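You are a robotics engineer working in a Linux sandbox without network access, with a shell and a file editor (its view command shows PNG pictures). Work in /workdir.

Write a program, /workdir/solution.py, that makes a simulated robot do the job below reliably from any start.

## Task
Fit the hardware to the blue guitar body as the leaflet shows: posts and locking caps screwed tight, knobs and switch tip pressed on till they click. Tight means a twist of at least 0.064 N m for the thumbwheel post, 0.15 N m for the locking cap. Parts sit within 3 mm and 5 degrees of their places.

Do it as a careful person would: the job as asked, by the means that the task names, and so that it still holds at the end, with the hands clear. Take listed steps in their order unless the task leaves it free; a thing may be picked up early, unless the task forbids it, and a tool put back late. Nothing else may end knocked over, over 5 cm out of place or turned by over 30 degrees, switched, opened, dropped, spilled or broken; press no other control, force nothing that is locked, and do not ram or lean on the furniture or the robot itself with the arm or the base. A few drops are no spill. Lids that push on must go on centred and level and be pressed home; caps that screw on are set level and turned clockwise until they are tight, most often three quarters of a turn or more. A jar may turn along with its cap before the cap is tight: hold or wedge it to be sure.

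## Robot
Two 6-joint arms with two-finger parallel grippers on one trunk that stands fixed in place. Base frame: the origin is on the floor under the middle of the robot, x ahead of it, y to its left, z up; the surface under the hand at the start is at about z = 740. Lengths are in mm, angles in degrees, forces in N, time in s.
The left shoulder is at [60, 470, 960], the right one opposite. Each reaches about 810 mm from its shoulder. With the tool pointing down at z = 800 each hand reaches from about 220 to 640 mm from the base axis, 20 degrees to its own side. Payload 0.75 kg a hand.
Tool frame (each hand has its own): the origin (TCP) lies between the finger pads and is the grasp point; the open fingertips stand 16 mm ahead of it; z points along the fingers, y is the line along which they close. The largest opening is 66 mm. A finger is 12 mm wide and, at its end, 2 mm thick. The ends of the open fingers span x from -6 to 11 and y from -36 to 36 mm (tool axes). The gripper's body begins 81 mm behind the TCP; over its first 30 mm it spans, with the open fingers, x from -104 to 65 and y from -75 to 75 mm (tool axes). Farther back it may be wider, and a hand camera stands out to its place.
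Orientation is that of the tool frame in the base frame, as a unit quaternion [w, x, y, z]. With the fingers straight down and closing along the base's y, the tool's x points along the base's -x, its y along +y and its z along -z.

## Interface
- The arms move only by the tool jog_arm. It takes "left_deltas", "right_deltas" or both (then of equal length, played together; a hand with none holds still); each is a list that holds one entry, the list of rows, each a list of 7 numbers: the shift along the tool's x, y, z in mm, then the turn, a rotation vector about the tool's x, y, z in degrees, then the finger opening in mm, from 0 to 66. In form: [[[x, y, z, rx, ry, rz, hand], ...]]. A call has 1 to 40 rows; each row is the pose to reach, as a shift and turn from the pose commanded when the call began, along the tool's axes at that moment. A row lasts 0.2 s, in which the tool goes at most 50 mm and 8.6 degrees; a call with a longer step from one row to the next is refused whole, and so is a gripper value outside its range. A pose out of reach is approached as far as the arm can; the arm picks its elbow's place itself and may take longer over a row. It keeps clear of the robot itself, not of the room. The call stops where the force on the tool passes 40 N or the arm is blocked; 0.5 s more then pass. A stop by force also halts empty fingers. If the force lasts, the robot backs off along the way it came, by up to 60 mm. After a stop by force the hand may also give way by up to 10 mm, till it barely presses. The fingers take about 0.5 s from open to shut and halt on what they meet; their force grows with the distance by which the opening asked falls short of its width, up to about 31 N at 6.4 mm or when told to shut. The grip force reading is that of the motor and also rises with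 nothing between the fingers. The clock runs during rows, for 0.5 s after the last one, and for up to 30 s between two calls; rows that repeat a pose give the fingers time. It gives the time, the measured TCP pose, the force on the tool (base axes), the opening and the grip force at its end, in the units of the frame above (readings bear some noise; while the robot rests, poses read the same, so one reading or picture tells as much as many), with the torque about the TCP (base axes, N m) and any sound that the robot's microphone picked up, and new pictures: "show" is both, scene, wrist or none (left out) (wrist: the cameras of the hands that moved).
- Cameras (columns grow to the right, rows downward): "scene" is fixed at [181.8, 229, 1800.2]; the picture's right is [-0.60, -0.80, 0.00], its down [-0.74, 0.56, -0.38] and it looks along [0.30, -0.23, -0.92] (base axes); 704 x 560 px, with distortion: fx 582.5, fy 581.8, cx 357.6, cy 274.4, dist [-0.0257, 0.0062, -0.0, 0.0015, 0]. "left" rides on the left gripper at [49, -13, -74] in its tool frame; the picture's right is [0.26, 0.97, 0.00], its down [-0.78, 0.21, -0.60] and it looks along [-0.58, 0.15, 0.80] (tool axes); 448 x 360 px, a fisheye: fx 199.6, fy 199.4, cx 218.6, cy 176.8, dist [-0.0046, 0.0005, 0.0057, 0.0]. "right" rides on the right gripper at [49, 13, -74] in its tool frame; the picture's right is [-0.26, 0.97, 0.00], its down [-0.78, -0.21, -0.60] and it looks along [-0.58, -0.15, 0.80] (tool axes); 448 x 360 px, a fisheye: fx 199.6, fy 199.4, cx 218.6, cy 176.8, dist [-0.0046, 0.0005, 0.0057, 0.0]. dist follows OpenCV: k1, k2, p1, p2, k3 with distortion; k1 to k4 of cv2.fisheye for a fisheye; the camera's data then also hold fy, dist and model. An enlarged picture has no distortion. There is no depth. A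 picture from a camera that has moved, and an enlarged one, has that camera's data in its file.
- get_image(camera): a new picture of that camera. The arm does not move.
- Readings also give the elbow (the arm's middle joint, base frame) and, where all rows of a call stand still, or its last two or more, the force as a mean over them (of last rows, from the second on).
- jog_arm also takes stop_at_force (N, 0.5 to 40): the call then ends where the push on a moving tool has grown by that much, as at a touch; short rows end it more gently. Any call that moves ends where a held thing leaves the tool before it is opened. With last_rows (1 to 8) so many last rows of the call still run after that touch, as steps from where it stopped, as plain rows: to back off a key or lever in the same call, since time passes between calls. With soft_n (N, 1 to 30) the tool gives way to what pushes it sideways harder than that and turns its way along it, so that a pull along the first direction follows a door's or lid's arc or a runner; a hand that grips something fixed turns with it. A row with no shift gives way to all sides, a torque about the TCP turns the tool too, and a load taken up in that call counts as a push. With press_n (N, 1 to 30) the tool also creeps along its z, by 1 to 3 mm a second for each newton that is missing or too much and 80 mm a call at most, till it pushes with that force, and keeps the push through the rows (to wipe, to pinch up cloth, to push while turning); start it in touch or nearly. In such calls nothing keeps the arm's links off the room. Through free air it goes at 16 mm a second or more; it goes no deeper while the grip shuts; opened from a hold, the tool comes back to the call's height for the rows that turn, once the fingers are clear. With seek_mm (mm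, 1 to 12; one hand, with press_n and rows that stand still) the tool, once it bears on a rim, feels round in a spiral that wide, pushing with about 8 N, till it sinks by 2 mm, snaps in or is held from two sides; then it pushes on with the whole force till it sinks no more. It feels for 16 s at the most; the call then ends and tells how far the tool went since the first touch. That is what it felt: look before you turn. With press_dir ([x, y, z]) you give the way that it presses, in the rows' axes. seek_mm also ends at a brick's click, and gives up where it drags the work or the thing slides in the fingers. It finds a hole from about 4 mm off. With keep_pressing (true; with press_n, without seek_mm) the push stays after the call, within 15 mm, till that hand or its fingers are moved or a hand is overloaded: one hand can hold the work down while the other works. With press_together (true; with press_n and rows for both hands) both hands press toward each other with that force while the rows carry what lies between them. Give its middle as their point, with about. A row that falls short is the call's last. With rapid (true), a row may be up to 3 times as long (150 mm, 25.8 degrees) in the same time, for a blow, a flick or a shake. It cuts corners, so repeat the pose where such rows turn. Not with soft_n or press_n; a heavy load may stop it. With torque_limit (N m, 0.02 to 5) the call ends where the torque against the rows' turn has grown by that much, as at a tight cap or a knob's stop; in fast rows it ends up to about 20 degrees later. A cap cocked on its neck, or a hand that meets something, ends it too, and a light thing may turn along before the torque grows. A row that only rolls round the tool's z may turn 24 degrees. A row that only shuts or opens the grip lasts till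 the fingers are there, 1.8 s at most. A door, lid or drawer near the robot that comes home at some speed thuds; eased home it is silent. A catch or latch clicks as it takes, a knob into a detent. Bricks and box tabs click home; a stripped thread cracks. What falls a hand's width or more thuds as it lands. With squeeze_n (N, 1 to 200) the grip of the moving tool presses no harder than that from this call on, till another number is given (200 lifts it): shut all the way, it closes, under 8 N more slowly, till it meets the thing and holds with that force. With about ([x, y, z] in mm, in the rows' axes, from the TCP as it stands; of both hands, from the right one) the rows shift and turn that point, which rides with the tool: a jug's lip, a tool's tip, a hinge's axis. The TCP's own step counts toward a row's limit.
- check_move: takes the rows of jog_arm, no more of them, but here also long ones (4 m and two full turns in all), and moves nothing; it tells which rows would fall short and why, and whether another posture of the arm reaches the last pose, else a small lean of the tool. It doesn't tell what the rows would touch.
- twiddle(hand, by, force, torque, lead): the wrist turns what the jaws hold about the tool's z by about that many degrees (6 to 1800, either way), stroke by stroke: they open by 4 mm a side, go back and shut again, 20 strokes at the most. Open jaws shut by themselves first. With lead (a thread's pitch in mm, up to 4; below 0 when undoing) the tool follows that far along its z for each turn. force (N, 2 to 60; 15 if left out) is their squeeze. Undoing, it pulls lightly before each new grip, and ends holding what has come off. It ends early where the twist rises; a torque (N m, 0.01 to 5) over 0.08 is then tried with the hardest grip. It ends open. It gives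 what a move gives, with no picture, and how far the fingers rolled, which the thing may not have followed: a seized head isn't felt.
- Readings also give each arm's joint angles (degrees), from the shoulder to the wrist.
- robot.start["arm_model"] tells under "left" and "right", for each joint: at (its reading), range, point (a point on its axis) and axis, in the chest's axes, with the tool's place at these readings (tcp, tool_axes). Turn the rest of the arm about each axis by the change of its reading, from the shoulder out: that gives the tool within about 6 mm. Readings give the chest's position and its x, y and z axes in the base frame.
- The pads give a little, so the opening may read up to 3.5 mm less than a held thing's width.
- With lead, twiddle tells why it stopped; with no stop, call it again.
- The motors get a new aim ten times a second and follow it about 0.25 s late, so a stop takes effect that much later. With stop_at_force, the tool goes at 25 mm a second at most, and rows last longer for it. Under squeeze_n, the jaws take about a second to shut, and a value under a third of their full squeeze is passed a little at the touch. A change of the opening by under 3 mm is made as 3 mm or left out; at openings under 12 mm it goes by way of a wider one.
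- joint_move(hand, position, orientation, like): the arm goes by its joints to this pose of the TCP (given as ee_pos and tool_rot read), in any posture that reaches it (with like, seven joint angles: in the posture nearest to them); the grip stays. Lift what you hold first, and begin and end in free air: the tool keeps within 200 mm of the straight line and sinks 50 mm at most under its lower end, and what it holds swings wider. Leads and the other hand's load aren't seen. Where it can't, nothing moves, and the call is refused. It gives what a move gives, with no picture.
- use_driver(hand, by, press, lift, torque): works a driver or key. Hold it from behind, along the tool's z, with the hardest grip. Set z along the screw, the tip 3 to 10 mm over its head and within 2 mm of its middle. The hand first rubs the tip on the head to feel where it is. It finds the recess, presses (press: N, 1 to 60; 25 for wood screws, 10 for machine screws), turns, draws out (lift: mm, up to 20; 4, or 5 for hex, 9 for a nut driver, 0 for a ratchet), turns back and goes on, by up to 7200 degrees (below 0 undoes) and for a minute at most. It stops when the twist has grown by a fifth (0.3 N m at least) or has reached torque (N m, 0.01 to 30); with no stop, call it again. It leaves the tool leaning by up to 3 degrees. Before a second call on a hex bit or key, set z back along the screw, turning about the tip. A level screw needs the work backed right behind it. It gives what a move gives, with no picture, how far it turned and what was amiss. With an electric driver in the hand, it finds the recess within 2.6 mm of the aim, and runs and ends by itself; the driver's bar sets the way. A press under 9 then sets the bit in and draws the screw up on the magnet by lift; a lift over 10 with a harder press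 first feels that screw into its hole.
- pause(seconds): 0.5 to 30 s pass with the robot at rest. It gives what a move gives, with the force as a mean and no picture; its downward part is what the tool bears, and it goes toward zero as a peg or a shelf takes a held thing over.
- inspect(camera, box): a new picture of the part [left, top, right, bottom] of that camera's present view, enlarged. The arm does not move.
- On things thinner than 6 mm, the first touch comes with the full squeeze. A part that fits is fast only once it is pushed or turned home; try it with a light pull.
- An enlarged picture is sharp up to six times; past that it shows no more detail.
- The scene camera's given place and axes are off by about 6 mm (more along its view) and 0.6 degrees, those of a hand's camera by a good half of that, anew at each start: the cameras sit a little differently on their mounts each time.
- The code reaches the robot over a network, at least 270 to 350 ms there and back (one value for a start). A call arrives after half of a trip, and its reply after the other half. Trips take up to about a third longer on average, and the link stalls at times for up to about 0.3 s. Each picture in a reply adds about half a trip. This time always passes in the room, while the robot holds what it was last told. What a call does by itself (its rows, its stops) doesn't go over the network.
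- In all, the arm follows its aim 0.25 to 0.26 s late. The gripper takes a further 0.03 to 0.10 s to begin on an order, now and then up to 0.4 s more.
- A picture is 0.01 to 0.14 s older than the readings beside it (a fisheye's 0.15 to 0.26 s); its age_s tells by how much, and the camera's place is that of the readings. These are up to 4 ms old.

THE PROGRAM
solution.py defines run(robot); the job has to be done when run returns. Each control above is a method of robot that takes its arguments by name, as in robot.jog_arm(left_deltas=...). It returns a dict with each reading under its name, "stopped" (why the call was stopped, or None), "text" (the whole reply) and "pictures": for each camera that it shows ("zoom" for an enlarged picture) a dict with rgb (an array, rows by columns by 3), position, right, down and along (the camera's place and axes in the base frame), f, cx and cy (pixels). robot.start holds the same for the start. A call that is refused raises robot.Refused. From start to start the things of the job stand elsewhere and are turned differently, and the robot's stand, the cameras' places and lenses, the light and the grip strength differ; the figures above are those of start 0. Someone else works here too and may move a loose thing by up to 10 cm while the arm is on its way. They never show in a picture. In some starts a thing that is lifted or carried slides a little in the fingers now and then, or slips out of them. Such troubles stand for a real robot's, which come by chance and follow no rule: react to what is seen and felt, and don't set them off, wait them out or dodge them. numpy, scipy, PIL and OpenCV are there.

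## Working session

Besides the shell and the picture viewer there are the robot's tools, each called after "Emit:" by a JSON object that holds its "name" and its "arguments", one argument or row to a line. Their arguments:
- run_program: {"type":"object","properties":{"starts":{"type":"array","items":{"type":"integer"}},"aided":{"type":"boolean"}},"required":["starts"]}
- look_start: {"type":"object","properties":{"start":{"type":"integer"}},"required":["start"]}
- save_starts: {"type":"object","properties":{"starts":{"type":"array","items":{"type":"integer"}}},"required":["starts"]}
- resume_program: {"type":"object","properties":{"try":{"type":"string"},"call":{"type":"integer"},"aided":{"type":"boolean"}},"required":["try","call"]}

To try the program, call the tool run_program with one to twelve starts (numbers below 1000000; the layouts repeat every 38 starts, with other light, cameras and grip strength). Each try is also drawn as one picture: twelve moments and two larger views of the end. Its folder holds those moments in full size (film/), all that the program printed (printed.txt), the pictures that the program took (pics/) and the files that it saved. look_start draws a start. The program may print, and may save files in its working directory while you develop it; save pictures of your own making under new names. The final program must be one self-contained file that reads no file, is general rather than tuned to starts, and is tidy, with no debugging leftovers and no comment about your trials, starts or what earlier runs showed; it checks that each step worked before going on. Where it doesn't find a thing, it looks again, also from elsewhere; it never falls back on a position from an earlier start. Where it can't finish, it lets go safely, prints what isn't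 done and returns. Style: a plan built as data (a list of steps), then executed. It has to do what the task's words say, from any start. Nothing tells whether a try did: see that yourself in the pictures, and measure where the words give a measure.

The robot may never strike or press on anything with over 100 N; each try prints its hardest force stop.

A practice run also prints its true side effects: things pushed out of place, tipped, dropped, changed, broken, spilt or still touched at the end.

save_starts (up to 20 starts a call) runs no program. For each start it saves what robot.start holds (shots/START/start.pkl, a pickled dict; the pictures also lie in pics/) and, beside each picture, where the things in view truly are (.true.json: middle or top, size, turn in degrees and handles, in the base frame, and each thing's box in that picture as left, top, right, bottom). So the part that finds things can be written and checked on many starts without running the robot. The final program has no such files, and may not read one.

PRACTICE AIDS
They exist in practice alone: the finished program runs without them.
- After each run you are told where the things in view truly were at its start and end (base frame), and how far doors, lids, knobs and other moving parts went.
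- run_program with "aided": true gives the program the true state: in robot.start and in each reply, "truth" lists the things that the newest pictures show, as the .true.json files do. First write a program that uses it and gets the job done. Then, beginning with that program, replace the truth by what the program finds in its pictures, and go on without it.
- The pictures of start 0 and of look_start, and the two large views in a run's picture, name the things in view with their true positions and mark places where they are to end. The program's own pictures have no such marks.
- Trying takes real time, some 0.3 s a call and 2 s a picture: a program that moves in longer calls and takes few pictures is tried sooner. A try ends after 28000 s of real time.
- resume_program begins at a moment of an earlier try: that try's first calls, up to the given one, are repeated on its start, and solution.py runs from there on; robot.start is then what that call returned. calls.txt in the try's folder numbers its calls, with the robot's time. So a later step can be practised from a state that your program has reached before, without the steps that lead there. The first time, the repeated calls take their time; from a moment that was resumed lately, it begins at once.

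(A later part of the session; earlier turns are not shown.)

```bash
cd /workdir && cat s/i_plan.py s/f_kinematics.py; cat exp/rec.py exp/x1.py
```

```text
# ------------------------------------------------------------------ planning

Grasps = namedtuple('Grasps', 'tools widths costs')          # tool poses in the part's frame
Transfer = namedtuple('Transfer', 'hand grasp width opening source target final')
GAP = 3.0            # between a part and each open finger
SET_DOWN_COST = 4.0
SKEWS = list(itertools.product((0, 10, -10, 20, -20, 30, -30), (0, 8, -8, 16, -16)))


@functools.cache
def grasps_of(kind):
    """Every way to pinch a part, with a cost that grows as the pads cover less of it."""
    tools, widths, costs = [], [], []
    for axis, width, half, low, high, offset in kind.grips:
        along, middle = np.cross(axis, Z), axis * offset + Z * (low + high) / 2
        face = np.array([a * along + z * Z for a in np.arange(-half, half + 0.1) if abs(a) < 12
                         for z in np.arange(low + 0.25, high, 0.5)])
        covers = []
        for lean, side in itertools.product(np.arange(0, 360, 7.5), (1, -1)):
            ahead = turn(axis * lean) @ -Z
            rotation = np.c_[np.cross(side * axis, ahead), side * axis, ahead]
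            for depth, shift in itertools.product((-3, -1.5, 0, 1.5, 3, 5), (-2, 0, 2)):
                tips = middle + depth * ahead + shift * rotation[:, 0]
                across, behind = abs((tips - face) @ rotation[:, 0]), (tips - face) @ ahead
                cover = (ramp(behind, 0.3, 2.5) * ramp(behind, 14, 6) * ramp(across, 6.5, 3)).sum()
                tools.append(pose(tips - rotation @ PINCH, rotation))
                covers.append(cover * (1 - 0.03 * abs(shift)))
        widths += [width] * len(covers)
        costs += [2 * (1 - cover / max(covers)) + (offset != 0) if cover > 0.3 * max(covers) else np.inf for cover in covers]
    good = np.isfinite(costs)
    return Grasps(np.array(tools)[good], np.array(widths)[good], np.array(costs)[good])


def alike(kind, place):
    """The poses in which a part lies just as it does in this one."""
    if kind.round and abs(place[2, 2]) > np.cos(np.radians(35)):
        return [place @ pose(rotation=turn(Z * angle)) for angle in range(0, 360, 15)]
    if kind.round:
        side = unit(np.cross(Z, place[:3, 2]))
        place = pose(place[:3, 3], np.c_[np.cross(side, place[:3, 2]), side, place[:3, 2]])
    return [place, place @ pose(rotation=turn(Z * 180))]


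def nearest_alike(kind, place, other):
    """Of the poses in which a part looks the same, the one nearest to another."""
    relative = place[:3, :3].T @ other[:3, :3]
    angle = np.degrees(np.arctan2(relative[1, 0] - relative[0, 1], relative[0, 0] + relative[1, 1]))
    return place @ pose(rotation=turn(Z * (angle if kind.round else 180 * round(angle / 180))))


class Station:
    """A place where a part lies or could be put, and what each hand's grasps cost there.

    skews: turns by which the fingers may meet the part askew; it gives way as they shut.
    watched: whether the hand's camera needs a good view of it.
    slack: how much farther than usual the tool may lean.
    """

    def __init__(self, kind, place, hands, grasps, toll=0.0, skews=((0, 0),), watched=False, slack=0):
        middle = apply(place, kind.middle)
        self.places = np.array([pose(middle, turn(Z * yaw) @ turn(other[:3, 0] * roll)) @ pose(-middle) @ other
                                for other in alike(kind, place) for yaw, roll in skews])
        self.grasps, self.checked, self.gap = grasps, False, GAP + 6 * (len(skews) > 1)
        tools = self.places[:, None] @ grasps.tools
        lean = np.degrees(np.arccos(np.clip(-tools[..., 2, 2], -1, 1)))
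        self.usable = (lean < 60 + slack) & (abs(tools[..., 2, 1]) < 0.5 + slack / 100)
        self.tools = tools[self.usable]
        self.costs = np.full((len(hands), *lean.shape), np.inf)
        for costs, hand in zip(self.costs, hands):
            joints, strain = hand.model.strain(self.tools)
            twist = np.nan_to_num(abs(joints[:, [3, 5]])).sum(axis=1)
            slant = np.degrees(np.arccos(unit((self.tools @ hand.model.mount)[:, :3, 3] - place[:3, 3])[:, 2]))
            costs[self.usable] = (toll + strain + (lean[self.usable] / 60) ** 2 + twist / 600
                                  + (0.3 + 1.2 * watched) * ramp(slant, 45, 80))
        self.costs += np.resize(np.abs(skews) @ [1 / 15, 1 / 6], len(self.places))[:, None]

    def check(self, obstacles):
        """Add what the surroundings cost. This is slow, so it is done only for promising stations."""
        widths = np.broadcast_to(self.grasps.widths, self.usable.shape)[self.usable]
        reached, added = np.isfinite(self.costs[:, self.usable]).any(axis=0), np.zeros(len(widths))
        for width in set(widths):
            chosen = np.flatnonzero(reached & (widths == width))
            for batch in np.array_split(chosen, len(chosen) // 1000 + 1):
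                added[batch] = obstacles.tightness(self.tools[batch], min(width + 2 * self.gap, 66))
        self.costs[:, self.usable] += added
        self.checked = True
        return self

    def best_place(self, hand_number=0, grasp_number=0):
        return self.places[self.costs[hand_number, :, grasp_number].argmin()]


def resting_stations(kind, obstacles, hands, grasps):
    """Roomy places to set a part down, on the mat or the body: handy ones for each hand, and some for all."""
    grid = np.mgrid[-170:170:8, -430:430:8].reshape(2, -1).T
    stations = []
    for level, toll in ((MAT, 0), (0, 1.5)):
        room = Relief(cv2.distanceTransform((abs(obstacles.relief.heights - level) < 0.01).astype(np.uint8), cv2.DIST_L2, 3))
        points = grid[room.at(grid) > 10]
        ranges = np.array([norm(points - hand.model.shoulder[:2, 3], axis=1) for hand in hands])
        for rest in kind.steady_rests:
            for heading in kind.headings(rest, 30):
                outline = apply(kind.resting(rest, heading, np.zeros(2), 0), kind.shape.points[::7])[:, :2]
                spare = room.at(points[:, None] + outline).min(axis=1)
                for reach in [*abs(ranges - 420)] * (level == MAT) + [ranges.max(axis=0)] * 2:
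                    costs = np.where(spare > 5, reach / 50 + 4 * ramp(spare, 45, 5), np.inf)
                    if np.isfinite(costs).any():
                        best = costs.argmin()
                        stations.append(Station(kind, kind.resting(rest, heading, points[best], level), hands, grasps,
                                                toll / 2 + ramp(spare[best], 30, 5)))
                        spare[norm(points - points[best], axis=1) < 50] = 0
    return stations


def cheapest_route(stations):
    """The stations on the cheapest way from the first to the second, and the first leg's hand and grasp."""
    costs = np.array([(station.costs.min(axis=1) + station.grasps.costs / 2).ravel() for station in stations])
    remaining, following = np.full(len(stations), np.inf), np.ones(len(stations), int)
    remaining[1] = 0
    for _ in range(5):
        onward = costs + remaining[:, None]
        onward[0] = np.inf
        totals = costs + onward.min(axis=0)
        choices = totals.argmin(axis=1)
        remaining, following = totals.min(axis=1) + SET_DOWN_COST, onward.argmin(axis=0)[choices]
        remaining[1] = 0
    if not np.isfinite(remaining[0]):
        return [], None
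    route = [following[0]]
    while route[-1] != 1 and len(route) < 6:
        route.append(following[route[-1]])
    return [stations[index] for index in route], divmod(choices[0], len(stations[0].grasps.costs))


def plan(part, goal, hands, obstacles):
    """The first of the cheapest run of transfers that takes a part to its goal, by way of set-downs if need be."""
    kind, grasps = part.kind, grasps_of(part.kind)
    source = Station(kind, part.pose, hands, grasps).check(obstacles)
    if np.isinf(source.costs.min()):
        source = Station(kind, part.pose, hands, grasps, skews=SKEWS).check(obstacles)
    target = Station(kind, goal, hands, grasps, watched=True).check(obstacles)
    stations = [source, target]
    direct = source.costs.min(axis=1) + target.costs.min(axis=1) + grasps.costs
    if direct.min() > source.costs.min() + target.costs.min() + SET_DOWN_COST:
        stations += resting_stations(kind, obstacles, hands, grasps)
    route, leg = cheapest_route(stations)
    while unchecked := [station for station in route if not station.checked]:
        for station in unchecked:
            station.check(obstacles)
        route, leg = cheapest_route(stations)
    if not route:
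        raise Trouble(f'no grasp takes the {kind.name} to its place')
    width = grasps.widths[leg[1]]
    return Transfer(hands[leg[0]], grasps.tools[leg[1]], width, min(width + 2 * source.gap, 66),
                    source.best_place(*leg), route[0].best_place(*leg), route[0] is target)


def best_stroke(kind, place, hands, obstacles):
    """A hand, and the tool poses along which it turns a round part clockwise about its axis the farthest."""
    _, width, _, low, high, _ = kind.grips[0]
    leans = np.arange(-45, 46, 5)
    grasps = np.array([pose((4 * sine, 0, low + (high - low) / 4 + 5 * abs(sine)), pointing(0, lean)) @ pose(-PINCH)
                       for lean, sine in zip(leans, np.sin(np.radians(leans)))])
    tools = place @ np.array([pose(rotation=turn(-Z * angle)) for angle in range(0, 360, 5)]) @ grasps[:, None]
    roomy, choices = obstacles.tightness(tools, width + 2 * GAP) < 6, []
    for hand in hands:
        joints, strain = hand.model.strain(tools)
        onward = roomy & np.isfinite(strain) & (abs(np.roll(joints, -1, axis=1) - joints) < 20).all(axis=2)
        lengths = np.zeros(onward.shape, int)
        for _ in range(37):
            lengths = onward * (1 + np.roll(lengths, -1, axis=1))
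        scores = np.log(lengths + 0.1) - (leans[:, None] / 55) ** 2
        grasp, first = np.unravel_index(scores.argmax(), scores.shape)
        choices.append((scores.max(), hand, np.roll(tools[grasp], -first, axis=0)[:lengths[grasp, first]]))
    _, hand, stroke = max(choices, key=lambda choice: choice[0])
    if len(stroke) < 5:
        raise Trouble('no hand can turn it')
    return hand, stroke

# ---------------------------------------------------------------- kinematics

SIDES = {'left': -1, 'right': 1}
JOINT_AXES = np.array([Z, Y, Y, Z, Y, Z])
LINKS = np.array([[0, 0, 0], [59.55, 0, 300], [0, 0, 300], [0, 0, 0], [0, 0, 0], [0, 0, 199.74]])
JOINT_RANGE = np.array([[-150, -95, 20, -160, 12, -168], [150, 66, 168, 160, 120, 168]])
LONGEST_SPAN = 592
MOUNTS = {'left': pose((48.63, -12.85, -73.8), turn((-31.18, -23.96, 72.45))),
          'right': pose((48.63, 12.85, -73.8), turn((-25.72, -33.37, 100.82)))}


def chain(joints):
    """The joints' axes and origins and the tool's pose, seen from the shoulder."""
    rotation, place, axes, origins = np.eye(3), np.zeros(3), [], []
    for angle, axis, link in zip(joints, JOINT_AXES, LINKS):
        axes.append(rotation @ axis)
        origins.append(place)
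        rotation = rotation @ turn(axis * angle)
        place = place + rotation @ link
    return np.array(axes), np.array(origins), pose(place, rotation)


def forward(joints):
    return chain(joints)[2]


def span_of(tools):
    """How far the wrist is from the shoulder."""
    return norm(tools[..., :3, 3] - LINKS[5, 2] * tools[..., :3, 2], axis=-1)


def backward(tools):
    """The joint angles for tool poses seen from the shoulder; NaN beyond the arm's reach."""
    wrist = tools[..., :3, 3] - LINKS[5, 2] * tools[..., :3, 2]
    upper, lower, span = norm(LINKS[1]), norm(LINKS[2]), span_of(tools)
    span = np.where((span > 10) & (span < upper + lower), span, np.nan)
    crank = np.arctan2(LINKS[1, 0], LINKS[1, 2])
    waist = np.arctan2(wrist[..., 1], wrist[..., 0])
    shoulder = np.arccos(wrist[..., 2] / span) - np.arccos((upper ** 2 + span ** 2 - lower ** 2) / (2 * upper * span))
    elbow = np.arccos((span ** 2 - upper ** 2 - lower ** 2) / (2 * upper * lower))
    cos, sin, cos_pitch, sin_pitch = np.cos(waist), np.sin(waist), np.cos(shoulder + elbow), np.sin(shoulder + elbow)
    forearm = np.stack([cos * cos_pitch, sin * cos_pitch, -sin_pitch, -sin, cos, 0 * cos,
                        cos * sin_pitch, sin * sin_pitch, cos_pitch], axis=-1).reshape(*cos.shape, 3, 3)
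    rest = np.moveaxis(forearm @ tools[..., :3, :3], (-2, -1), (0, 1))
    return np.degrees(np.stack([waist, shoulder - crank, elbow + crank, np.arctan2(rest[1, 2], rest[0, 2]),
                                np.arccos(rest[2, 2].clip(-1, 1)), np.arctan2(rest[2, 1], -rest[2, 0])], axis=-1))


def jacobian(joints):
    """The tool's shift and turn for one degree of each joint."""
    axes, origins, tool = chain(joints)
    return np.vstack([np.radians(np.cross(axes, tool[:3, 3] - origins)).T, axes.T])


def weight_on(joints):
    """Gravity's torque about each joint, roughly in N m."""
    axes, origins, tool = chain(joints)
    centres = np.array([0.65 * origins[2], (origins[2] + origins[3]) / 2, apply(tool, (-15, 0, -110))])
    carried = np.array([[1, 1, 1], [1, 1, 1], [0, 1, 1], [0, 0, 1], [0, 0, 1], [0, 0, 1]])
    levers = carried @ centres - carried.sum(axis=1, keepdims=True) * origins
    return (axes[:, 1] * levers[:, 0] - axes[:, 0] * levers[:, 1]) / 100


class Calibration:
    """Where a hand and its camera truly are, as learnt from pictures of known shapes."""

    SHIFT, OFFSET, FLEX, MOUNT = slice(0, 3), slice(3, 9), slice(9, 15), slice(15, 21)
    SPREAD = np.r_[70, 70, 4, 2, 0.7, 0.8, 3, 3, 3, 1e-3, 0.05, 0.1, 0.3, 0.3, 0.3, 3.5, 3.5, 4, 0.3, 0.3, 0.3]
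    PLAY = np.r_[0.35, 0.35, 0.35, 0.1, 0.1, 0.1]

    def __init__(self, side, shoulder):
        self.side, self.nominal = side, shoulder
        self.errors, self.sightings = np.zeros(len(self.SPREAD)), []
        self.covariance = np.diag(self.SPREAD ** 2)

    @property
    def shoulder(self):
        return pose(self.errors[self.SHIFT]) @ self.nominal

    @property
    def mount(self):
        return moved(MOUNTS[self.side], self.errors[self.MOUNT])

    def bend(self, joints):
        return self.errors[self.OFFSET] + self.errors[self.FLEX] * weight_on(joints)

    def tool(self, joints):
        return self.shoulder @ forward(joints + self.bend(joints))

    def camera(self, joints):
        return self.tool(joints) @ self.mount

    def joints(self, tool):
        """The joint readings at which the tool truly has this pose."""
        true = backward(inverse(self.shoulder) @ tool)
        return true if np.isnan(true[0]) else true - self.bend(true - self.errors[self.OFFSET])

    def strain(self, tools):
        """The rough joint readings for many tool poses, and how awkward each pose is; infinite out of reach."""
        tools = inverse(self.shoulder) @ tools
        joints, span = backward(tools) - self.errors[self.OFFSET], span_of(tools)
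        room = np.minimum(joints - JOINT_RANGE[0], JOINT_RANGE[1] - joints).min(axis=-1)
        return joints, np.where((room > 0) & (span < LONGEST_SPAN), ramp(span, 560, 600) ** 2 + ramp(room, 15, 0), np.inf)

    def note(self, joints, seen, information):
        """Add a shape's pose as the camera saw it: the body's, or with no joints the fingers'."""
        self.sightings.append((joints, seen, information))

    def misfits(self, errors):
        self.errors = errors
        rows = [errors / self.SPREAD]
        for joints, seen, information in self.sightings:
            camera = self.mount if joints is None else self.camera(joints)
            rows.append(information @ change_to(np.eye(4), camera @ seen))
        return np.concatenate(rows)

    def solve(self):
        result = least_squares(self.misfits, self.errors, x_scale=self.SPREAD, loss='soft_l1', f_scale=2, max_nfev=12)
        self.errors, self.covariance = result.x, np.linalg.inv(result.jac.T @ result.jac)

    def weigh(self, found, eye, play):
        """The weights for a fit's misfit, allowing for the play of the arm."""
        covariance = np.linalg.inv(found.information / 4 + np.eye(6) * 1e-4) + spread_about(pose(eye), np.eye(4), play)
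        return np.linalg.cholesky(np.linalg.inv(covariance)).T

import pickle, time, os, sys, traceback
np.set_printoptions(precision=2, suppress=True, linewidth=200)
class Rec:
    n = 0; t = 0.0; truth = None
    def __init__(s, robot, first=0):
        s.robot = robot; s.start = robot.start; s.Refused = robot.Refused; Rec.n = first
        s.f = open('log.pkl', 'wb') if type(robot).__name__ != 'Replay' else None
        s.keep('start', {}, robot.start)
    def keep(s, name, k, r):
        Rec.t = r.get('time', Rec.t); Rec.truth = r.get('truth', Rec.truth)
        if s.f:
            r = dict(r); r['pictures'] = {c: {**p, 'rgb': None} for c, p in r.get('pictures', {}).items()}
            pickle.dump((Rec.n, name, k, r), s.f); s.f.flush()
    def __getattr__(s, name):
        def call(**k):
            r = getattr(s.robot, name)(**k); Rec.n += 1; s.keep(name, k, r)
            if r.get('stopped'): say('STOPPED', r['stopped'])
            for line in r.get('text', '').splitlines():
                if 'sound' in line or 'heard' in line or 'click' in line: say('SOUND', line)
            return r
        return call
def say(*a):
    with open('dev.txt', 'a') as f: print('[%d %.0f]' % (Rec.n, Rec.t), *a, file=f)
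def which(robot):
    for s in range(20):
        st = pickle.load(open(f'/workdir/shots/{s}/start.pkl', 'rb'))
        if np.allclose(st['pictures']['scene']['position'], robot.start['pictures']['scene']['position'], atol=.5): return s
class _P(pickle.Pickler):
    def persistent_id(s, o):
        if isinstance(o, Rec): return 'robot'
        if isinstance(o, (type, Kind, Shape)):
            for k, v in globals().items():
                if v is o: return k
def checkpoint(fitter, tag):
    with open(f'state_{Rec.n}_{tag}.pkl', 'wb') as f: _P(f).dump(fitter)
def restore(path, robot):
    class U(pickle.Unpickler):
        def persistent_load(s, k): return robot if k == 'robot' else globals()[k]
    return U(open(path, 'rb')).load()
def brief(p): return '%s %s t%.0f h%.0f sc%.2f' % (p.kind.name, middle_of(p).round(1), angle_between(p.pose[:3, 2], Z), bearing(p.pose[:3, 0 if abs(p.pose[2, 2]) > .9 else 2]), p.score)
def wrap(owner, name, after=None, before=None):
    space = owner if isinstance(owner, dict) else None
    f = space[name] if space else getattr(owner, name)
    def g(*a, **k):
        b = before(*a, **k) if before else None
        r = f(*a, **k)
        if after: after(r, b, *a, **k)
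        return r
    space.__setitem__(name, g) if space else setattr(owner, name, g)
G = globals(); LAST = {}
wrap(G, 'fit', lambda r, b, *a, **k: LAST.update(fit=r, views=a[0]))
wrap(G, 'find_parts', lambda r, b, *a, **k: [say('  found', brief(p)) for p in r])
wrap(G, 'find_leaflet', lambda r, b, *a: say('leaflet', r[0][:2, 3], bearing(r[0][:, 0]).round(), round(r[1], 2)))
def lean(T): return '%.0f' % (angle_between(T[:3, 2], -Z) * np.sign(T[2, 0] * -1 + 1e-9))
wrap(G, 'plan', lambda r, b, p, *a: say('plan', brief(p), r.hand.side, 'final' if r.final else 'via %s' % brief(p._replace(pose=r.target)), 'lean', lean(r.source @ r.grasp), lean(r.target @ r.grasp), 'tips', apply(r.grasp, PINCH), 'open', r.opening))
wrap(G, 'best_stroke', lambda r, b, *a: say('stroke', r[0].side, 5 * len(r[1]) - 5, 'lean', lean(r[1][0]), 'tips', apply(r[1][0], PINCH)))
wrap(Lookout, 'calibrate', lambda r, b, s, h: say('calibrated', h.side, len(r), h.model.errors, 'tint %.2f' % h.tint))
wrap(Lookout, 'look_again', lambda r, b, s, h, p: say('  again', brief(r[0]) if r[0] else None, middle_of(r[0]) - middle_of(p) if r[0] else ''))
for _n in ('measure', 'measure_in_touch'):
    wrap(Fitter, _n, lambda r, b, s, h, k, held, d, n=_n: say(' ', n, change_to(r, held), 'sc %.2f' % LAST['fit'].score, 'y %.2f' % apply(r, k.middle)[1], 'w', h.width))
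wrap(Fitter, 'sight_place', lambda r, b, s, h, st, sc: say('  sight', change_to(r @ st.place, st.place), 'sc %.2f seen %.0f' % (LAST['fit'].score, LAST['fit'].seen)))
wrap(Hand, 'settle', lambda r, b, h, T, point=PINCH, *a, **k: say('  settle', b[0], '->', apply(h.tool, point) - apply(T, point), change_to(h.tool, T)[3:], Rec.n - b[1], 'calls'), lambda h, T, point=PINCH, *a, **k: (apply(h.tool, point) - apply(T, point), Rec.n))
wrap(Hand, 'sink', lambda r, b, h, d, p: say('  sink %.1f' % d, b, '->', apply(h.tool, p), 'F', h.reply[h.side + '_ft_force']), lambda h, d, p: apply(h.tool, p))
wrap(Fitter, 'insert', lambda r, b, s, h, held, st, place: say('  inserted', change_to(h.tool @ r, place), 'z %.1f' % (h.tool @ r)[2, 3]))
def truths(name=None):
    return [(t['name'], t['centre'], t.get('tilt'), t.get('yaw')) for t in (Rec.truth or []) if name is None or name in t['name']]
def _name(o): return next((k for k, v in G.items() if v is o), None)
def _fit(r, b, views, shape, start, *a, **k):
    who = sys._getframe(2).f_code.co_name
    who = who if who != 'g' else sys._getframe(3).f_code.co_name
    if who not in ('refine', 'calibrate') and not hasattr(G.get('ROBOT'), 'replay_only'):
        name = next((_name(k) + '.shape' for k in KINDS if k.shape is shape), None) or _name(shape) or next(('PLAN[%d].mate[0]' % i for i, s in enumerate(PLAN) if s.mate[0] is shape), '?')
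        with open('fits.pkl', 'ab') as f: pickle.dump((Rec.n, who, name, start, a, tuple(r)), f)
wrap(G, 'fit', _fit)
def _view(v, b, h, picture, screens):
    with open('seen.pkl', 'ab') as f:
        pickle.dump((Rec.n, h.side, v.camera, v.tool, v.tint, h.width, h.opening, [(next((_name(k) + '.screen' for k in KINDS if k.screen is sh), None) or _name(sh), T, m) for sh, T, m in screens]), f)
wrap(Hand, 'view_of', _view)
JOBS = {0: [4, 5, 6, 7, 8], 1: [4, 5, 6, 7, 8], 16: [4, 5, 6, 7, 8], 10: [4, 5, 6, 7, 8], 6: [4, 13, 14], 5: [13, 14, 15], 18: [13, 14, 15], 12: [13, 14, 19],
        7: [16, 17, 18, 19], 2: [16, 17, 19], 11: [0, 1, 2, 3], 4: [0, 1, 2, 3]}
SQ = {0: (12, 12), 1: (12, 200), 16: (8, 16), 10: (200, 20), 6: (12, 200), 5: (200, 200), 18: (16, 200), 12: (200, 200)}
def _push(r, b, h, F, p): say('  push', F, apply(h.tool, p), 'F', h.reply.get(h.side + '_mean force'), 'lag', h.aim - h.joints)
wrap(Hand, 'push', _push)
def near(name): return [t[1:] for t in truths(name) if abs(t[1][1] + 50) < 180]
def _move(r, b, h, *w, **k):
    if k.get('relax') is False:
        say('  turned lag', h.aim - h.joints - h.offset(h.joints, 0), 'T', h.reply[h.side + '_ft_torque'], 'F', h.reply[h.side + '_ft_force'], 'w', h.width, apply(h.tool, PINCH), h.reply[h.side + '_finger_force'])
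        h.zoom(ball(apply(h.tool, PINCH), 22)); say('    ', near(LAST['name']))
wrap(Hand, 'move', _move)
wrap(Fitter, 'lower', lambda r, b, s, h, held, level: say('  lowered', (h.tool @ held)[:3, 3], 'F', h.reply[h.side + '_ft_force']))
wrap(Fitter, 'let_go', lambda r, b, s, h, *a: (h.zoom(ball(apply(h.tool, PINCH) - (a[0] if a else 28) * Z, LAST['radius'] + 12)), say('  let go', near(LAST['name']))))
def run(robot):
    s = which(robot); robot = Rec(robot); t0 = time.process_time(); n = 0
    try:
        fitter = Fitter(robot); fitter.prepare(); say('cpu', time.process_time() - t0, sorted(p.kind.name[:3] for p in fitter.bench.loose), len(fitter.bench.loose))
        for k in JOBS[s]:
            step = PLAN[k]; say('STEP', step.name); LAST.update(name=step.kind.name, radius=step.kind.radius)
            if k in (4, 6, 7, 14): checkpoint(fitter, k)
            if step.finish is Fitter.screw: TWIST[0] = SQ[s][n]; n += 1; say('squeeze', TWIST)
            fitter.carry_out(step)
    except Exception: say(traceback.format_exc()); print(traceback.format_exc()[-100:])
    say('cpu', time.process_time() - t0)
ATTEMPTS = 5
_loose = Lookout.loose_parts
def loose_parts(self, kind, near=None):
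    if Rec.t > 750: raise RuntimeError('late')
    return _loose(self, kind, near)
Lookout.loose_parts = loose_parts
```

```bash
cd /workdir && cat s/e_bench.py s/e_find.py; cat off.py lg.py st.py sh.py rp.py ed.py
```

```text
# --------------------------------------------------------------------- bench

class Relief:
    """Heights over the bench, on a grid of millimetres."""

    CORNER, SIZE = np.array([-380, -620]), (860, 1240)

    def __init__(self, heights):
        self.heights = np.array(np.broadcast_to(heights, self.SIZE), np.float32)

    def add(self, points, top=None, convex=True):
        """Raise the cells under a solid to its top."""
        cells = np.round(points[:, 1::-1] - self.CORNER[::-1]).astype(np.int32)
        low, high = np.maximum(cells.min(axis=0), 0), np.maximum(cells.max(axis=0) + 1, 0)
        patch = self.heights[low[1]:high[1], low[0]:high[0]]
        if patch.size:
            mask = np.zeros(patch.shape, np.uint8)
            cv2.fillPoly(mask, [(cv2.convexHull(cells) if convex else cells) - low], 1)
            np.maximum(patch, points[:, 2].max() if top is None else top, out=patch, where=mask > 0)

    def at(self, points):
        cells = (np.asarray(points)[..., :2] - self.CORNER + 0.5).astype(np.intp)
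        return self.heights[cells[..., 0].clip(0, self.SIZE[0] - 1), cells[..., 1].clip(0, self.SIZE[1] - 1)]

    def widened(self, margin):
        return Relief(cv2.dilate(self.heights, cv2.getStructuringElement(cv2.MORPH_ELLIPSE, (2 * margin + 1,) * 2)))


GROUND = Relief(TABLE)
for solid in [MAT_BOARD, NECK_POCKET] + RACKS:
    GROUND.add(solid)
GROUND.add(OUTLINE, 0, convex=False)
BODY_AREA = Relief(np.where(GROUND.heights > -20, 0, TABLE)).widened(3)
BODY_FACE = Relief(np.where(GROUND.heights == 0, 0, 1))
for at in CAVITIES:
    BODY_FACE.add(oblong(35.5, 19.5, 1, at))
BODY_FACE = BODY_FACE.widened(3)
SCATTER = 1.5 * np.array([X, -X, Y, -Y])
TABLE_TOP = oblong(275, 560, TABLE, (55, -10))
LEAFLET = np.array([(x, y, TABLE + z) for x, z in ((0, 0), (145, 260), (170, 0)) for y in (-212, 212)])
LEAFLET_SHAPE = Shape([LEAFLET], spacing=100)
FITTINGS = ([lathe((7, 0), (7, 2), at=at, sides=12) for at in BUSHINGS + STUDS + POTS]
            + [lathe((3, 0), (3, 22.6), at=at, sides=8) for at in STUDS]
            + [lathe((3, 0), (3, 15.4), at=at, sides=8) for at in POTS]
            + [lathe((16, 0), (16, 1), at=SWITCH), lathe((7, 0), (7, 4), at=SWITCH), lathe((2, 0), (2, 15), at=SWITCH)])


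def colour_classes(rgb, tint):
    """How far each pixel belongs to each colour class. The mat and the table share one tint."""
    red, green, blue = cv2.split(cv2.GaussianBlur(rgb.astype(np.float32), (0, 0), 0.8) + 10)
    cool = np.log(blue / red) - tint - 0.1 * ramp(red, 160, 265)
    grey = ramp(cool, 0.08, 0.24) * ramp(np.log(blue / red), 0.45, 0.25)
    yellow = ramp(cool, -0.05, -0.2) * ramp(np.log(blue / green), -0.35, -0.6) * ramp(red, 55, 80)
    pale = ramp(np.log(green * green / red / blue), 0.25, 0.33) * ramp(green, 120, 150)
    glare = 0.7 * ramp(green, 225, 245) * ramp(blue, 185, 205)
    gold = np.maximum.reduce([ramp(cool, -0.25, -0.45) * ramp(red, 55, 80), yellow, pale, glare])
    dark = np.maximum(grey * ramp(green, 160, 125), ramp(np.maximum(red, blue), 60, 45))
    classes = [gold, grey * ramp(green, 115, 150), dark, grey * ramp(green, 35, 80), np.maximum(gold, grey)]
    return np.dstack(classes).astype(np.float32)


def tint_of(views):
    """The ratio of blue to red in which a camera shows the mat."""
    points = np.mgrid[-160:160:8, -420:420:8, MAT:MAT + 1].reshape(3, -1).T
    points = points[GROUND.widened(30).at(points) == MAT]
    colours = np.vstack([view.sample(view.rgb, points[view.shows(points)]) for view in views]) + 10.0
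    return np.median(np.log(colours[:, 2] / colours[:, 0]))


def best_match(scores, spots, weights, headings):
    """The pose at which a pattern of weighted spots collects most from scores(points) on the table."""
    step, half = 3, 250
    cells = np.mgrid[-half:half, -half:half].transpose(1, 2, 0) * step
    image = scores(cells).astype(np.float32)
    reach = int(norm(spots, axis=1).max() / step) + 1
    results = []
    for heading in headings:
        pattern = np.zeros((2 * reach + 1,) * 2, np.float32)
        np.add.at(pattern, tuple((np.round(spots @ turn(Z * heading)[:2, :2].T / step).astype(int) + reach).T), weights)
        _, score, _, (column, row) = cv2.minMaxLoc(cv2.filter2D(image, -1, pattern, borderType=cv2.BORDER_CONSTANT))
        results.append((score / abs(weights).sum(), heading, *cells[row, column]))
    score, heading, x, y = max(results)
    return pose((x, y, 0), turn(Z * heading)), score


def find_body(view):
    """The rough pose of the blue body in a picture, and how well it matches."""
    def scores(cells):
        points = np.c_[cells.reshape(-1, 2), np.zeros(cells.size // 2)]
        colours = view.sample(view.rgb, points)
        return ((2 * blueness(colours) - 1) * (colours.max(axis=1) > 70) * view.shows(points)).reshape(cells.shape[:2])
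    spots = np.mgrid[-150:150:3, -210:210:3].reshape(2, -1).T
    spots = spots[GROUND.at(spots) == 0]
    return best_match(scores, spots, np.ones(len(spots)), range(-12, 13, 4))


def blueness(rgb):
    rgb = rgb.astype(np.float32)
    return np.clip((rgb[..., 2] - rgb[..., 0] - 8) / (rgb[..., 2] + 20) * 5, 0, 1)


def find_leaflet(views):
    """The leaflet's pose: where the bare table ends behind the mat."""
    def scores(cells):
        points = np.c_[cells.reshape(-1, 2), np.full(cells.size // 2, TABLE)]
        behind = np.flatnonzero((points[:, 0] > 172) & (points[:, 0] < 420) & (abs(points[:, 1]) < 420))
        bare, paper = np.zeros((2, len(points)))
        for view in views:
            shown = behind[view.shows(points[behind]) & (GROUND.at(view.on_level(view.project(points[behind]), 0)) < 0)]
            red, green, blue = view.sample(view.rgb, points[shown]).T + 10.0
            cool = np.log(blue / red) - view.tint
            bare[shown] += (abs(cool - 0.05) < 0.15) & (green > 100)
            paper[shown] += (cool > 0.25) & (green > 100)
        return np.where(bare > 0.3 * paper, -1, np.sign(paper)).reshape(cells.shape[:2])
    spots = np.mgrid[-18:60:3, -234:235:3].reshape(2, -1).T
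    inside = (spots[:, 0] >= 0) & (abs(spots[:, 1]) <= 210)
    rim = (spots[:, 0] < 18) | (abs(spots[:, 1]) > 186)
    return best_match(scores, spots[rim], np.where(inside, 1.0, -1.0)[rim], np.arange(-21, 22, 1.5))


# ------------------------------------------------------------- finding parts

Found = namedtuple('Found', 'kind pose score level')      # level: whether it lies squarely on level ground
UNSEEN = 0.35       # what a hidden pixel counts for as any colour


def middle_of(part):
    return apply(part.pose, part.kind.middle)


def outline_in(view, points):
    """The outline of a convex solid in a picture, cut off behind the camera."""
    points = points[(points - view.eye) @ view.camera[:3, 2] > 5]
    return cv2.convexHull(np.clip(view.project(points), -1e4, 1e4).astype(np.int32)) if len(points) else None


def classify(view, known=()):
    """Give a view its colour classes, and mark the pixels where a loose part could show."""
    view.classes = colour_classes(view.rgb, view.tint)
    pixels = np.mgrid[:view.size[1]:4, :view.size[0]:4][::-1].reshape(2, -1).T + 1.5
    points = view.on_level(pixels, TABLE)
    free = (abs(points[:, :2] - TABLE_TOP[:, :2].mean(axis=0)) < np.ptp(TABLE_TOP[:, :2], axis=0) / 2).all(axis=1)
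    free[free] = view.shows(points[free], -5)
    on_body = np.array([BODY_AREA.at(view.on_level(pixels, z)) == 0 for z in np.linspace(MAT, 0, 6)])
    top = view.on_level(pixels, 0)
    free &= ~on_body.any(axis=0)
    free[on_body[-1]] = view.shows(top[on_body[-1]], -5) & (BODY_FACE.at(top[on_body[-1]]) == 0)
    view.free = cv2.resize(free.reshape(view.size[::-1] // 4).astype(np.uint8), tuple(view.size), interpolation=0)
    hide(view, known)


def hide(view, solids, margin=2):
    """Mark the pixels that known solids explain."""
    for points in solids:
        outline = outline_in(view, points)
        if outline is not None:
            cv2.fillConvexPoly(view.free, outline, 0)
            cv2.polylines(view.free, [outline], True, 0, int(2 * margin * scale_at(view, points.mean(axis=0))) + 1)


def scale_at(view, point):
    """Pixels to the millimetre."""
    sight = point - view.eye
    return view.focal[0] / (norm(sight) if view.fisheye else max(sight @ view.camera[:3, 2], norm(sight) / 3))


class Window:
    """A square of a view's colour classes around a point, as seen face on."""

    def __init__(self, view, centre, half, cell):
        self.eye, self.centre, self.cell, self.half = view.eye, centre, cell, int(half / cell) + 1
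        self.ahead = unit(centre - view.eye)
        right = unit(np.cross(self.ahead, view.camera[:3, 1]))
        self.axes = np.array([right, np.cross(self.ahead, right)])
        where = view.project(self.points(self.half)).astype(np.float32)
        blur = max(cell * scale_at(view, centre) / 2, 0.3)
        free = cv2.remap(view.free.astype(np.float32), where, None, cv2.INTER_LINEAR)
        self.classes = [cv2.remap(cv2.GaussianBlur(layer, (0, 0), blur), where, None, cv2.INTER_LINEAR) * free
                        + UNSEEN * (1 - free) for layer in cv2.split(view.classes)]

    def points(self, half):
        return self.centre + np.mgrid[-half:half + 1, -half:half + 1][::-1].transpose(1, 2, 0) * self.cell @ self.axes

    def scores(self, kind, place, half):
        """For each shift of a part, how well its colours show on it and no part shows around it.

        Where chrome mirrors the bench it looks like the bench, so it does not count there.
        """
        rays = unit(self.points(half) - self.eye).reshape(-1, 3)
        pieces, normals = kind.screen.cast(apply(inverse(place), self.eye), rays @ place[:3, :3])
        normals = normals @ place[:3, :3].T
        mirrored = rays[:, 2] - 2 * (rays * normals).sum(axis=1) * normals[:, 2] < 0.1
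        paint = np.take([*kind.colours, -1], pieces)
        paint = np.where(mirrored & (paint == CHROME), -2, paint).reshape(2 * half + 1, -1)
        paint[(paint == -1) & (cv2.dilate((paint != -1).astype(np.uint8), np.ones((5, 5))) > 0)] = PART
        areas = {colour: (paint == colour).sum() + 1 for colour in (*kind.colours, PART)}
        total = sum(np.sqrt(areas[colour]) for colour in set(kind.colours))
        return sum(cv2.matchTemplate(self.classes[colour], (paint == colour).astype(np.float32), cv2.TM_CCORR)
                   / (-area if colour == PART else np.sqrt(area) * total) for colour, area in areas.items())

    def best(self, kind, place, half):
        """The best score of a part, and its pose for that, shifted on the level."""
        _, score, _, cells = cv2.minMaxLoc(self.scores(kind, place, half))
        shift = (np.array(cells) + half - self.half) * self.cell @ self.axes
        return score, pose(shift - self.ahead * shift[2] / self.ahead[2]) @ place


def colour_score(kind, place, view):
    """How well a view's colours bear out a part at this pose, from 0 to 1."""
    window = Window(view, apply(place, kind.middle), 1.2 * kind.radius, kind.radius / 24)
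    return window.scores(kind, place, window.half)[0, 0]


def levels_under(kind, place):
    """The lowest and highest ground near a part, and the ground under its middle."""
    heights = GROUND.at(apply(place, kind.shape.points * [1.05, 1.05, 1]) + SCATTER[:, None])
    return heights.min(), heights.max(), GROUND.at(apply(place, kind.middle))


def guesses(kind, view, pixel, reach, rests, count):
    """The resting poses near a line of sight whose silhouettes match the colours best."""
    level = next((z for z in (0, MAT) if GROUND.at(view.on_level(pixel, z + kind.middle[2])) >= z), TABLE)
    centre = view.on_level(pixel, level + kind.middle[2])
    cell = kind.radius / (24 if kind.radius > 30 else 14)
    half = int(kind.radius / cell) + 4
    window = Window(view, centre, (half + 1) * cell + reach, cell)
    results = []
    for rest in rests:
        best = [window.best(kind, kind.resting(rest, heading, centre, level), half)
                for heading in kind.headings(rest, 6 if kind.radius > 30 else 15)]
        results += [this for last, this, following in zip(best[-1:] + best, best, best[1:] + best[:1])
                    if this[0] >= max(last[0], following[0])]
    results.sort(key=lambda result: -result[0])
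    return [place for score, place in results[:count] if score > max(0.2, results[0][0] - 0.25)]


def slid(place, view, rise):
    """A pose moved along the line of sight until it is higher by the rise."""
    sight = place[:3, 3] - view.eye
    return pose(sight * rise / sight[2]) @ place


def rise_to_rest(kind, place):
    """How far a part has to rise so that it just touches the ground."""
    points = apply(place, kind.shape.points)
    return (GROUND.at(points) - points[:, 2]).max()


def tipped(kind, place):
    """The poses in which a part may lie that has tipped over a step near it."""
    middle, ring = apply(place, kind.middle), circle(kind.radius, 0)
    downhill = -unit(GROUND.at(middle + ring) @ ring)
    angles = [min(range(0, 50, 3), key=lambda angle: rise_to_rest(kind, moved_about(place, middle, np.r_[
        downhill * shift, np.cross(Z, downhill) * angle]))) for shift in (0, 4)]
    angles = {angles[0], angles[1] if abs(angles[1] - angles[0]) > 9 else angles[0]} - {0}
    return [moved_about(place, middle, np.r_[0, 0, 0, np.cross(Z, downhill) * angle]) for angle in angles]


def refine(kind, guess, views):
    """The part as it lies near a guessed resting pose: squarely on one level, or tipped at a step."""
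    def result(found, level):
        colours = np.mean([colour_score(kind, found.pose, view) for view in views])
        return Found(kind, found.pose, (found.score + colours) / 2 - 0.02 * (not level), level)

    reach = np.clip(0.15 * kind.radius * scale_at(views[0], guess[:3, 3]), 3, 12)
    low, high, under = levels_under(kind, guess)
    results = []
    for level in {low, high, under}:
        start = slid(guess, views[0], level - apply(guess, kind.corners)[:, 2].min())
        if level in levels_under(kind, start):
            found = fit(views, kind.shape, start, [4, 4, 0.3, 0.3, 0.3, 10], reach)
            results.append(result(found, len(set(levels_under(kind, found.pose))) == 1 or lies_flat(kind, found.pose)))
    for start in tipped(kind, guess) if high > low else []:
        for spread in ([4, 4, 2, 8, 8, 10], [2, 2, 1, 4, 4, 5]):
            rise = np.clip(rise_to_rest(kind, start), *np.array([low, high]) - apply(start, kind.corners)[:, 2].min())
            start = (found := fit(views, kind.shape, slid(start, views[0], rise), spread, reach)).pose
        results.append(result(found, False))
    return max(results, key=lambda found: found.score, default=Found(kind, guess, 0, False))


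def lies_flat(kind, place):
    """Whether a part that overhangs a step is borne by the level under its middle."""
    level = apply(place, kind.corners)[:, 2].min()
    return (abs(GROUND.at(apply(place, kind.middle) + 2 * SCATTER) - level) < 1).all() and \
        levels_under(kind, place)[1] < level + 1


def search(kind, views, pixel, reach, rests=None):
    """The best match for a kind of part around a pixel of the first view."""
    results = []
    for guess in guesses(kind, views[0], pixel, reach, rests or kind.rests, 4):
        corners = apply(guess, kind.corners[::4])
        others = [view for view in views[1:] if view.shows(corners).mean() > 0.8]
        others.sort(key=lambda view: -scale_at(view, guess[:3, 3]))
        results.append(refine(kind, guess, views[:1] + others[:2]))
    return max(results, key=lambda found: found.score, default=Found(kind, np.eye(4), 0, False))


def patches(view):
    """The unexplained coloured patches of a view: their middle pixels, sizes, main colours and wholeness."""
    strong = ((view.classes[..., PART] > 0.55) & (view.free > 0)).astype(np.uint8)
    count, labels, boxes, _ = cv2.connectedComponentsWithStats(cv2.morphologyEx(strong, cv2.MORPH_CLOSE, np.ones((5, 5))))
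    cut = set(labels[cv2.erode(view.free, np.ones((5, 5)), borderValue=0) == 0])
    for label in range(1, count):
        left, top, width, height, area = boxes[label]
        pixel = np.array([left + width / 2, top + height / 2])
        scale = scale_at(view, view.on_level(pixel, MAT))
        if area > max(14 * scale ** 2, 10):
            yield pixel, max(width, height) / scale, view.classes[labels == label].mean(axis=0), label not in cut


def find_parts(views, large):
    """The large or the small parts that explain the first view's patches. They are then marked as explained."""
    view, parts = views[0], []
    for pixel, size, colours, whole in sorted(patches(view), key=lambda patch: -patch[1]):
        for _ in range(3):
            kinds = [kind for kind in KINDS if (kind.radius > 30) == large and size > 0.7 * kind.radius
                     and colours[list(kind.colours)].max() > 0.4 * colours[PART]]
            matches = [search(kind, views, pixel, max(size - kind.radius, kind.radius) / 2) for kind in kinds]
            best = max(matches, key=lambda found: found.score, default=None)
            if best is None or best.score < 0.45:
                break
            points = apply(best.pose, best.kind.shape.points)
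            if view.shows(points).mean() < (0.6 if large and best.score > 0.6 else 0.85) or \
                    view.sample(view.free, points).mean() < 0.5:
                break
            parts.append(best)
            for other in views:
                hide(other, [apply(best.pose, piece) for piece in best.kind.pieces])
            if size < 2.6 * best.kind.radius:
                break
    return parts
from d import *
exec(open('/workdir/exp/rec.py').read().split('def brief')[0].replace("np.set_printoptions","(lambda **k:0)"))
def brief(p): return '%s %s t%.0f h%.0f sc%.2f' % (p.kind.name, middle_of(p).round(1), angle_between(p.pose[:3, 2], Z), bearing(p.pose[:3, 0 if abs(p.pose[2, 2]) > .9 else 2]), p.score)
def load(path):
    class U(pickle.Unpickler):
        def persistent_load(s,k): return None if k=='robot' else globals()[k]
        def find_class(s,m,n): return globals()[n.split('.')[0]] if 'run_path' in m or m in('prog','__main__') else super().find_class(m,n)
    return U(open(path,'rb')).load()
def pics_of(run):
    C=[l.split() for l in open(f'/workdir/runs/{run}/calls.txt')]
    Z_=sorted(glob.glob(f'/workdir/runs/{run}/pics/*_zoom.png'),key=lambda f:int(f.split('/')[-1].split('_')[0]))
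    return dict(zip([int(c[0]) for c in C if c[3]=='inspect'],Z_))
def pic(f): return {**json.load(open(f[:-3]+'json')),'rgb':np.array(Image.open(f).convert('RGB'))}
def stream(f):
    L=[]
    if os.path.exists(f):
        with open(f,'rb') as h:
            while True:
                try: L.append(pickle.load(h))
                except EOFError: break
    return L
class Run:
    def __init__(s,run):
        s.run=run; s.P=pics_of(run); s.S={r[0]:r for r in stream(f'/workdir/runs/{run}/seen.pkl')}; s.F=stream(f'/workdir/runs/{run}/fits.pkl')
    def view(s,n,known=None):
        _,side,cam,tool,tint,w,o,scr=s.S[n]
        v=View(pic(s.P[n]),cam,[(gripper_shape(w),tool,.5 if o<w else 2)]+[(eval(k),T,m) for k,T,m in scr if k],tint); v.tool=tool; v.n=n; v.side=side; v.run=s.run
        if known is not None: classify(v,known)
        return v
def small(im,n=300): return cv2.resize(np.clip(im,0,255).astype(np.uint8),(n,n),interpolation=cv2.INTER_AREA)
def cls(v): return v.classes*255*(.4+.6*v.free[...,None])+30*v.free[...,None]
def label(im,t): cv2.putText(im,t,(3,14),0,.42,(0,0,0),3); cv2.putText(im,t,(3,14),0,.42,(255,255,255),1); return im
def coarser(v,p,finest=float(os.environ.get('FINE',4))):
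    w=View(shrunk({'rgb':v.rgb,'f':v.focal[0],'cx':v.centre[0],'cy':v.centre[1]},finest/scale_at(v,p)),v.camera,v.screens,v.tint); w.tool=v.tool; return w
def cls(v): return np.dstack([v.classes[...,0],np.maximum(v.classes[...,1],.5*v.classes[...,3]),v.classes[...,2]])*255*(.4+.6*v.free[...,None])+30*v.free[...,None]
import sys,re
for run in sys.argv[2:]:
    print('==',run)
    for l in open(f'/workdir/runs/{run}/dev.txt'):
        if re.search(sys.argv[1],l): print(re.sub(r'\[ ','[',re.sub(r' +',' ',l.rstrip()))[:200].replace('thumbwheel ','').replace('locking ',''))
import sys,re
for run in sys.argv[1:]:
    print('==',run); L=open(f'/workdir/runs/{run}/dev.txt').read().splitlines(); out=[]
    for i,l in enumerate(L):
        if 'turned lag' in l:
            m=re.search(r'T \[(.*?)\]',l); t=m.group(1).split(',')[2]; z=re.findall(r'\(\[(.*?)\], (\d+), (.*?)\)',L[i+1]); j=re.search(r'lag \[(.*?)\]',l).group(1).split()[5]
            out.append('%s|%s|%s'%(t.strip(),j,' '.join(a.split(',')[2].strip()[:-2]+'/'+c[:-2] for a,b,c in z)))
        elif re.search('stroke|squeeze|inserted|SOUND|STOP|let go',l):
            if out: print('   ','  '.join(out)); out=[]
            print(re.sub(' +',' ',l)[:150])
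"""sh.py RUN call call ... : show pictures of calls"""
from d import *
def pics_of(run):
    C=[l.split() for l in open(f'/workdir/runs/{run}/calls.txt')]
    Z_=sorted(glob.glob(f'/workdir/runs/{run}/pics/*_zoom.png'),key=lambda f:int(f.split('/')[-1].split('_')[0]))
    return dict(zip([int(c[0]) for c in C if c[3]=='inspect'],Z_))
if __name__=='__main__':
    P=pics_of(sys.argv[1]); ims=[]; want=[]
    for a in sys.argv[2:]: want+=[n for n in P if int(a.split('-')[0])<=n<=int(a.split('-')[-1])]
    for n in want:
        im=cv2.resize(np.array(Image.open(P[n]).convert('RGB')),(300,300),interpolation=cv2.INTER_AREA); cv2.putText(im,str(n),(3,14),0,.5,(255,255,0),1); ims.append(im)
    save('a',tile(ims,min(5,len(ims)))); print(len(ims))
"""offline replay of a run; keeps FITS (call, who, args, result) and VIEWS"""
import sys,os,pickle,glob,json
from PIL import Image
import numpy as np
def calls(run):
    f=open(f'/workdir/runs/{run}/log.pkl','rb'); L=[]
    while True:
        try: L.append(pickle.load(f))
        except (EOFError,pickle.UnpicklingError): return L
def files(run,L):
    F={}
    for cam in ('left','right','scene','zoom'):
        fs=sorted(glob.glob(f'/workdir/runs/{run}/pics/*_{cam}.png'),key=lambda f:int(f.split('/')[-1].split('_')[0]))
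        F.update(zip([(c[0],cam) for c in L if cam in c[3]['pictures']],fs))
    return F
class End(BaseException): pass
class Replay:
    replay=1
    class Refused(Exception): pass
    def __init__(s,run,first=0,last=None):
        L=calls(run); s.F=files(run,L); s.L={c[0]:c for c in L}; s.i=first; s.last=last or max(s.L); s.start=s.filled(s.L[first])
    def filled(s,c):
        n,name,k,r=c; r=dict(r); r['pictures']={cam:{**p,'rgb':np.array(Image.open(s.F[n,cam]).convert('RGB'))} for cam,p in r['pictures'].items()}; return r
    def __getattr__(s,name):
        def call(**k):
            s.i+=1
            if s.i>s.last: raise End()
            c=s.L[s.i]
            if c[1]!=name: print('DIVERGED at',s.i,c[1],name); raise End()
            return s.filled(c)
        return call
def program(run,src=None):
    g={'__name__':'prog'}; exec(compile(open(src or f'/workdir/runs/{run}/solution.py').read(),'solution.py','exec'),g); return g
def trace(run,last=None,src=None,quiet=True):
    g=program(run,src); R=Replay(run,0,last); FITS=[]; VIEWS={}
    os.makedirs('/tmp/rp',exist_ok=True); os.chdir('/tmp/rp'); g['checkpoint']=lambda *a:None
    g['say']=(lambda *a:None) if quiet else (lambda *a:print(R.i,*a))
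    g['wrap'](g,'fit',lambda r,b,*a,**k:FITS.append((R.i,sys._getframe(2).f_code.co_name,a,r)))
    g['wrap'](g['Hand'],'view_of',lambda r,b,h,*a:(VIEWS.__setitem__(R.i,r),setattr(r,'side',h.side),setattr(r,'n',R.i)))
    try: g['run'](R)
    except End: pass
    os.chdir('/workdir'); return g,FITS,VIEWS
def sub(f,a,b):
    f='/workdir/s/'+f+'.py'; t=open(f).read(); assert t.count(a)==1,(f,a,t.count(a)); open(f,'w').write(t.replace(a,b))
def between(f,a,b,new):
    f='/workdir/s/'+f+'.py'; t=open(f).read(); assert t.count(a)==1,(f,a,t.count(a)); i=t.index(a); j=t.index(b,i+1) if b else len(t); open(f,'w').write(t[:i]+new+t[j:])
```

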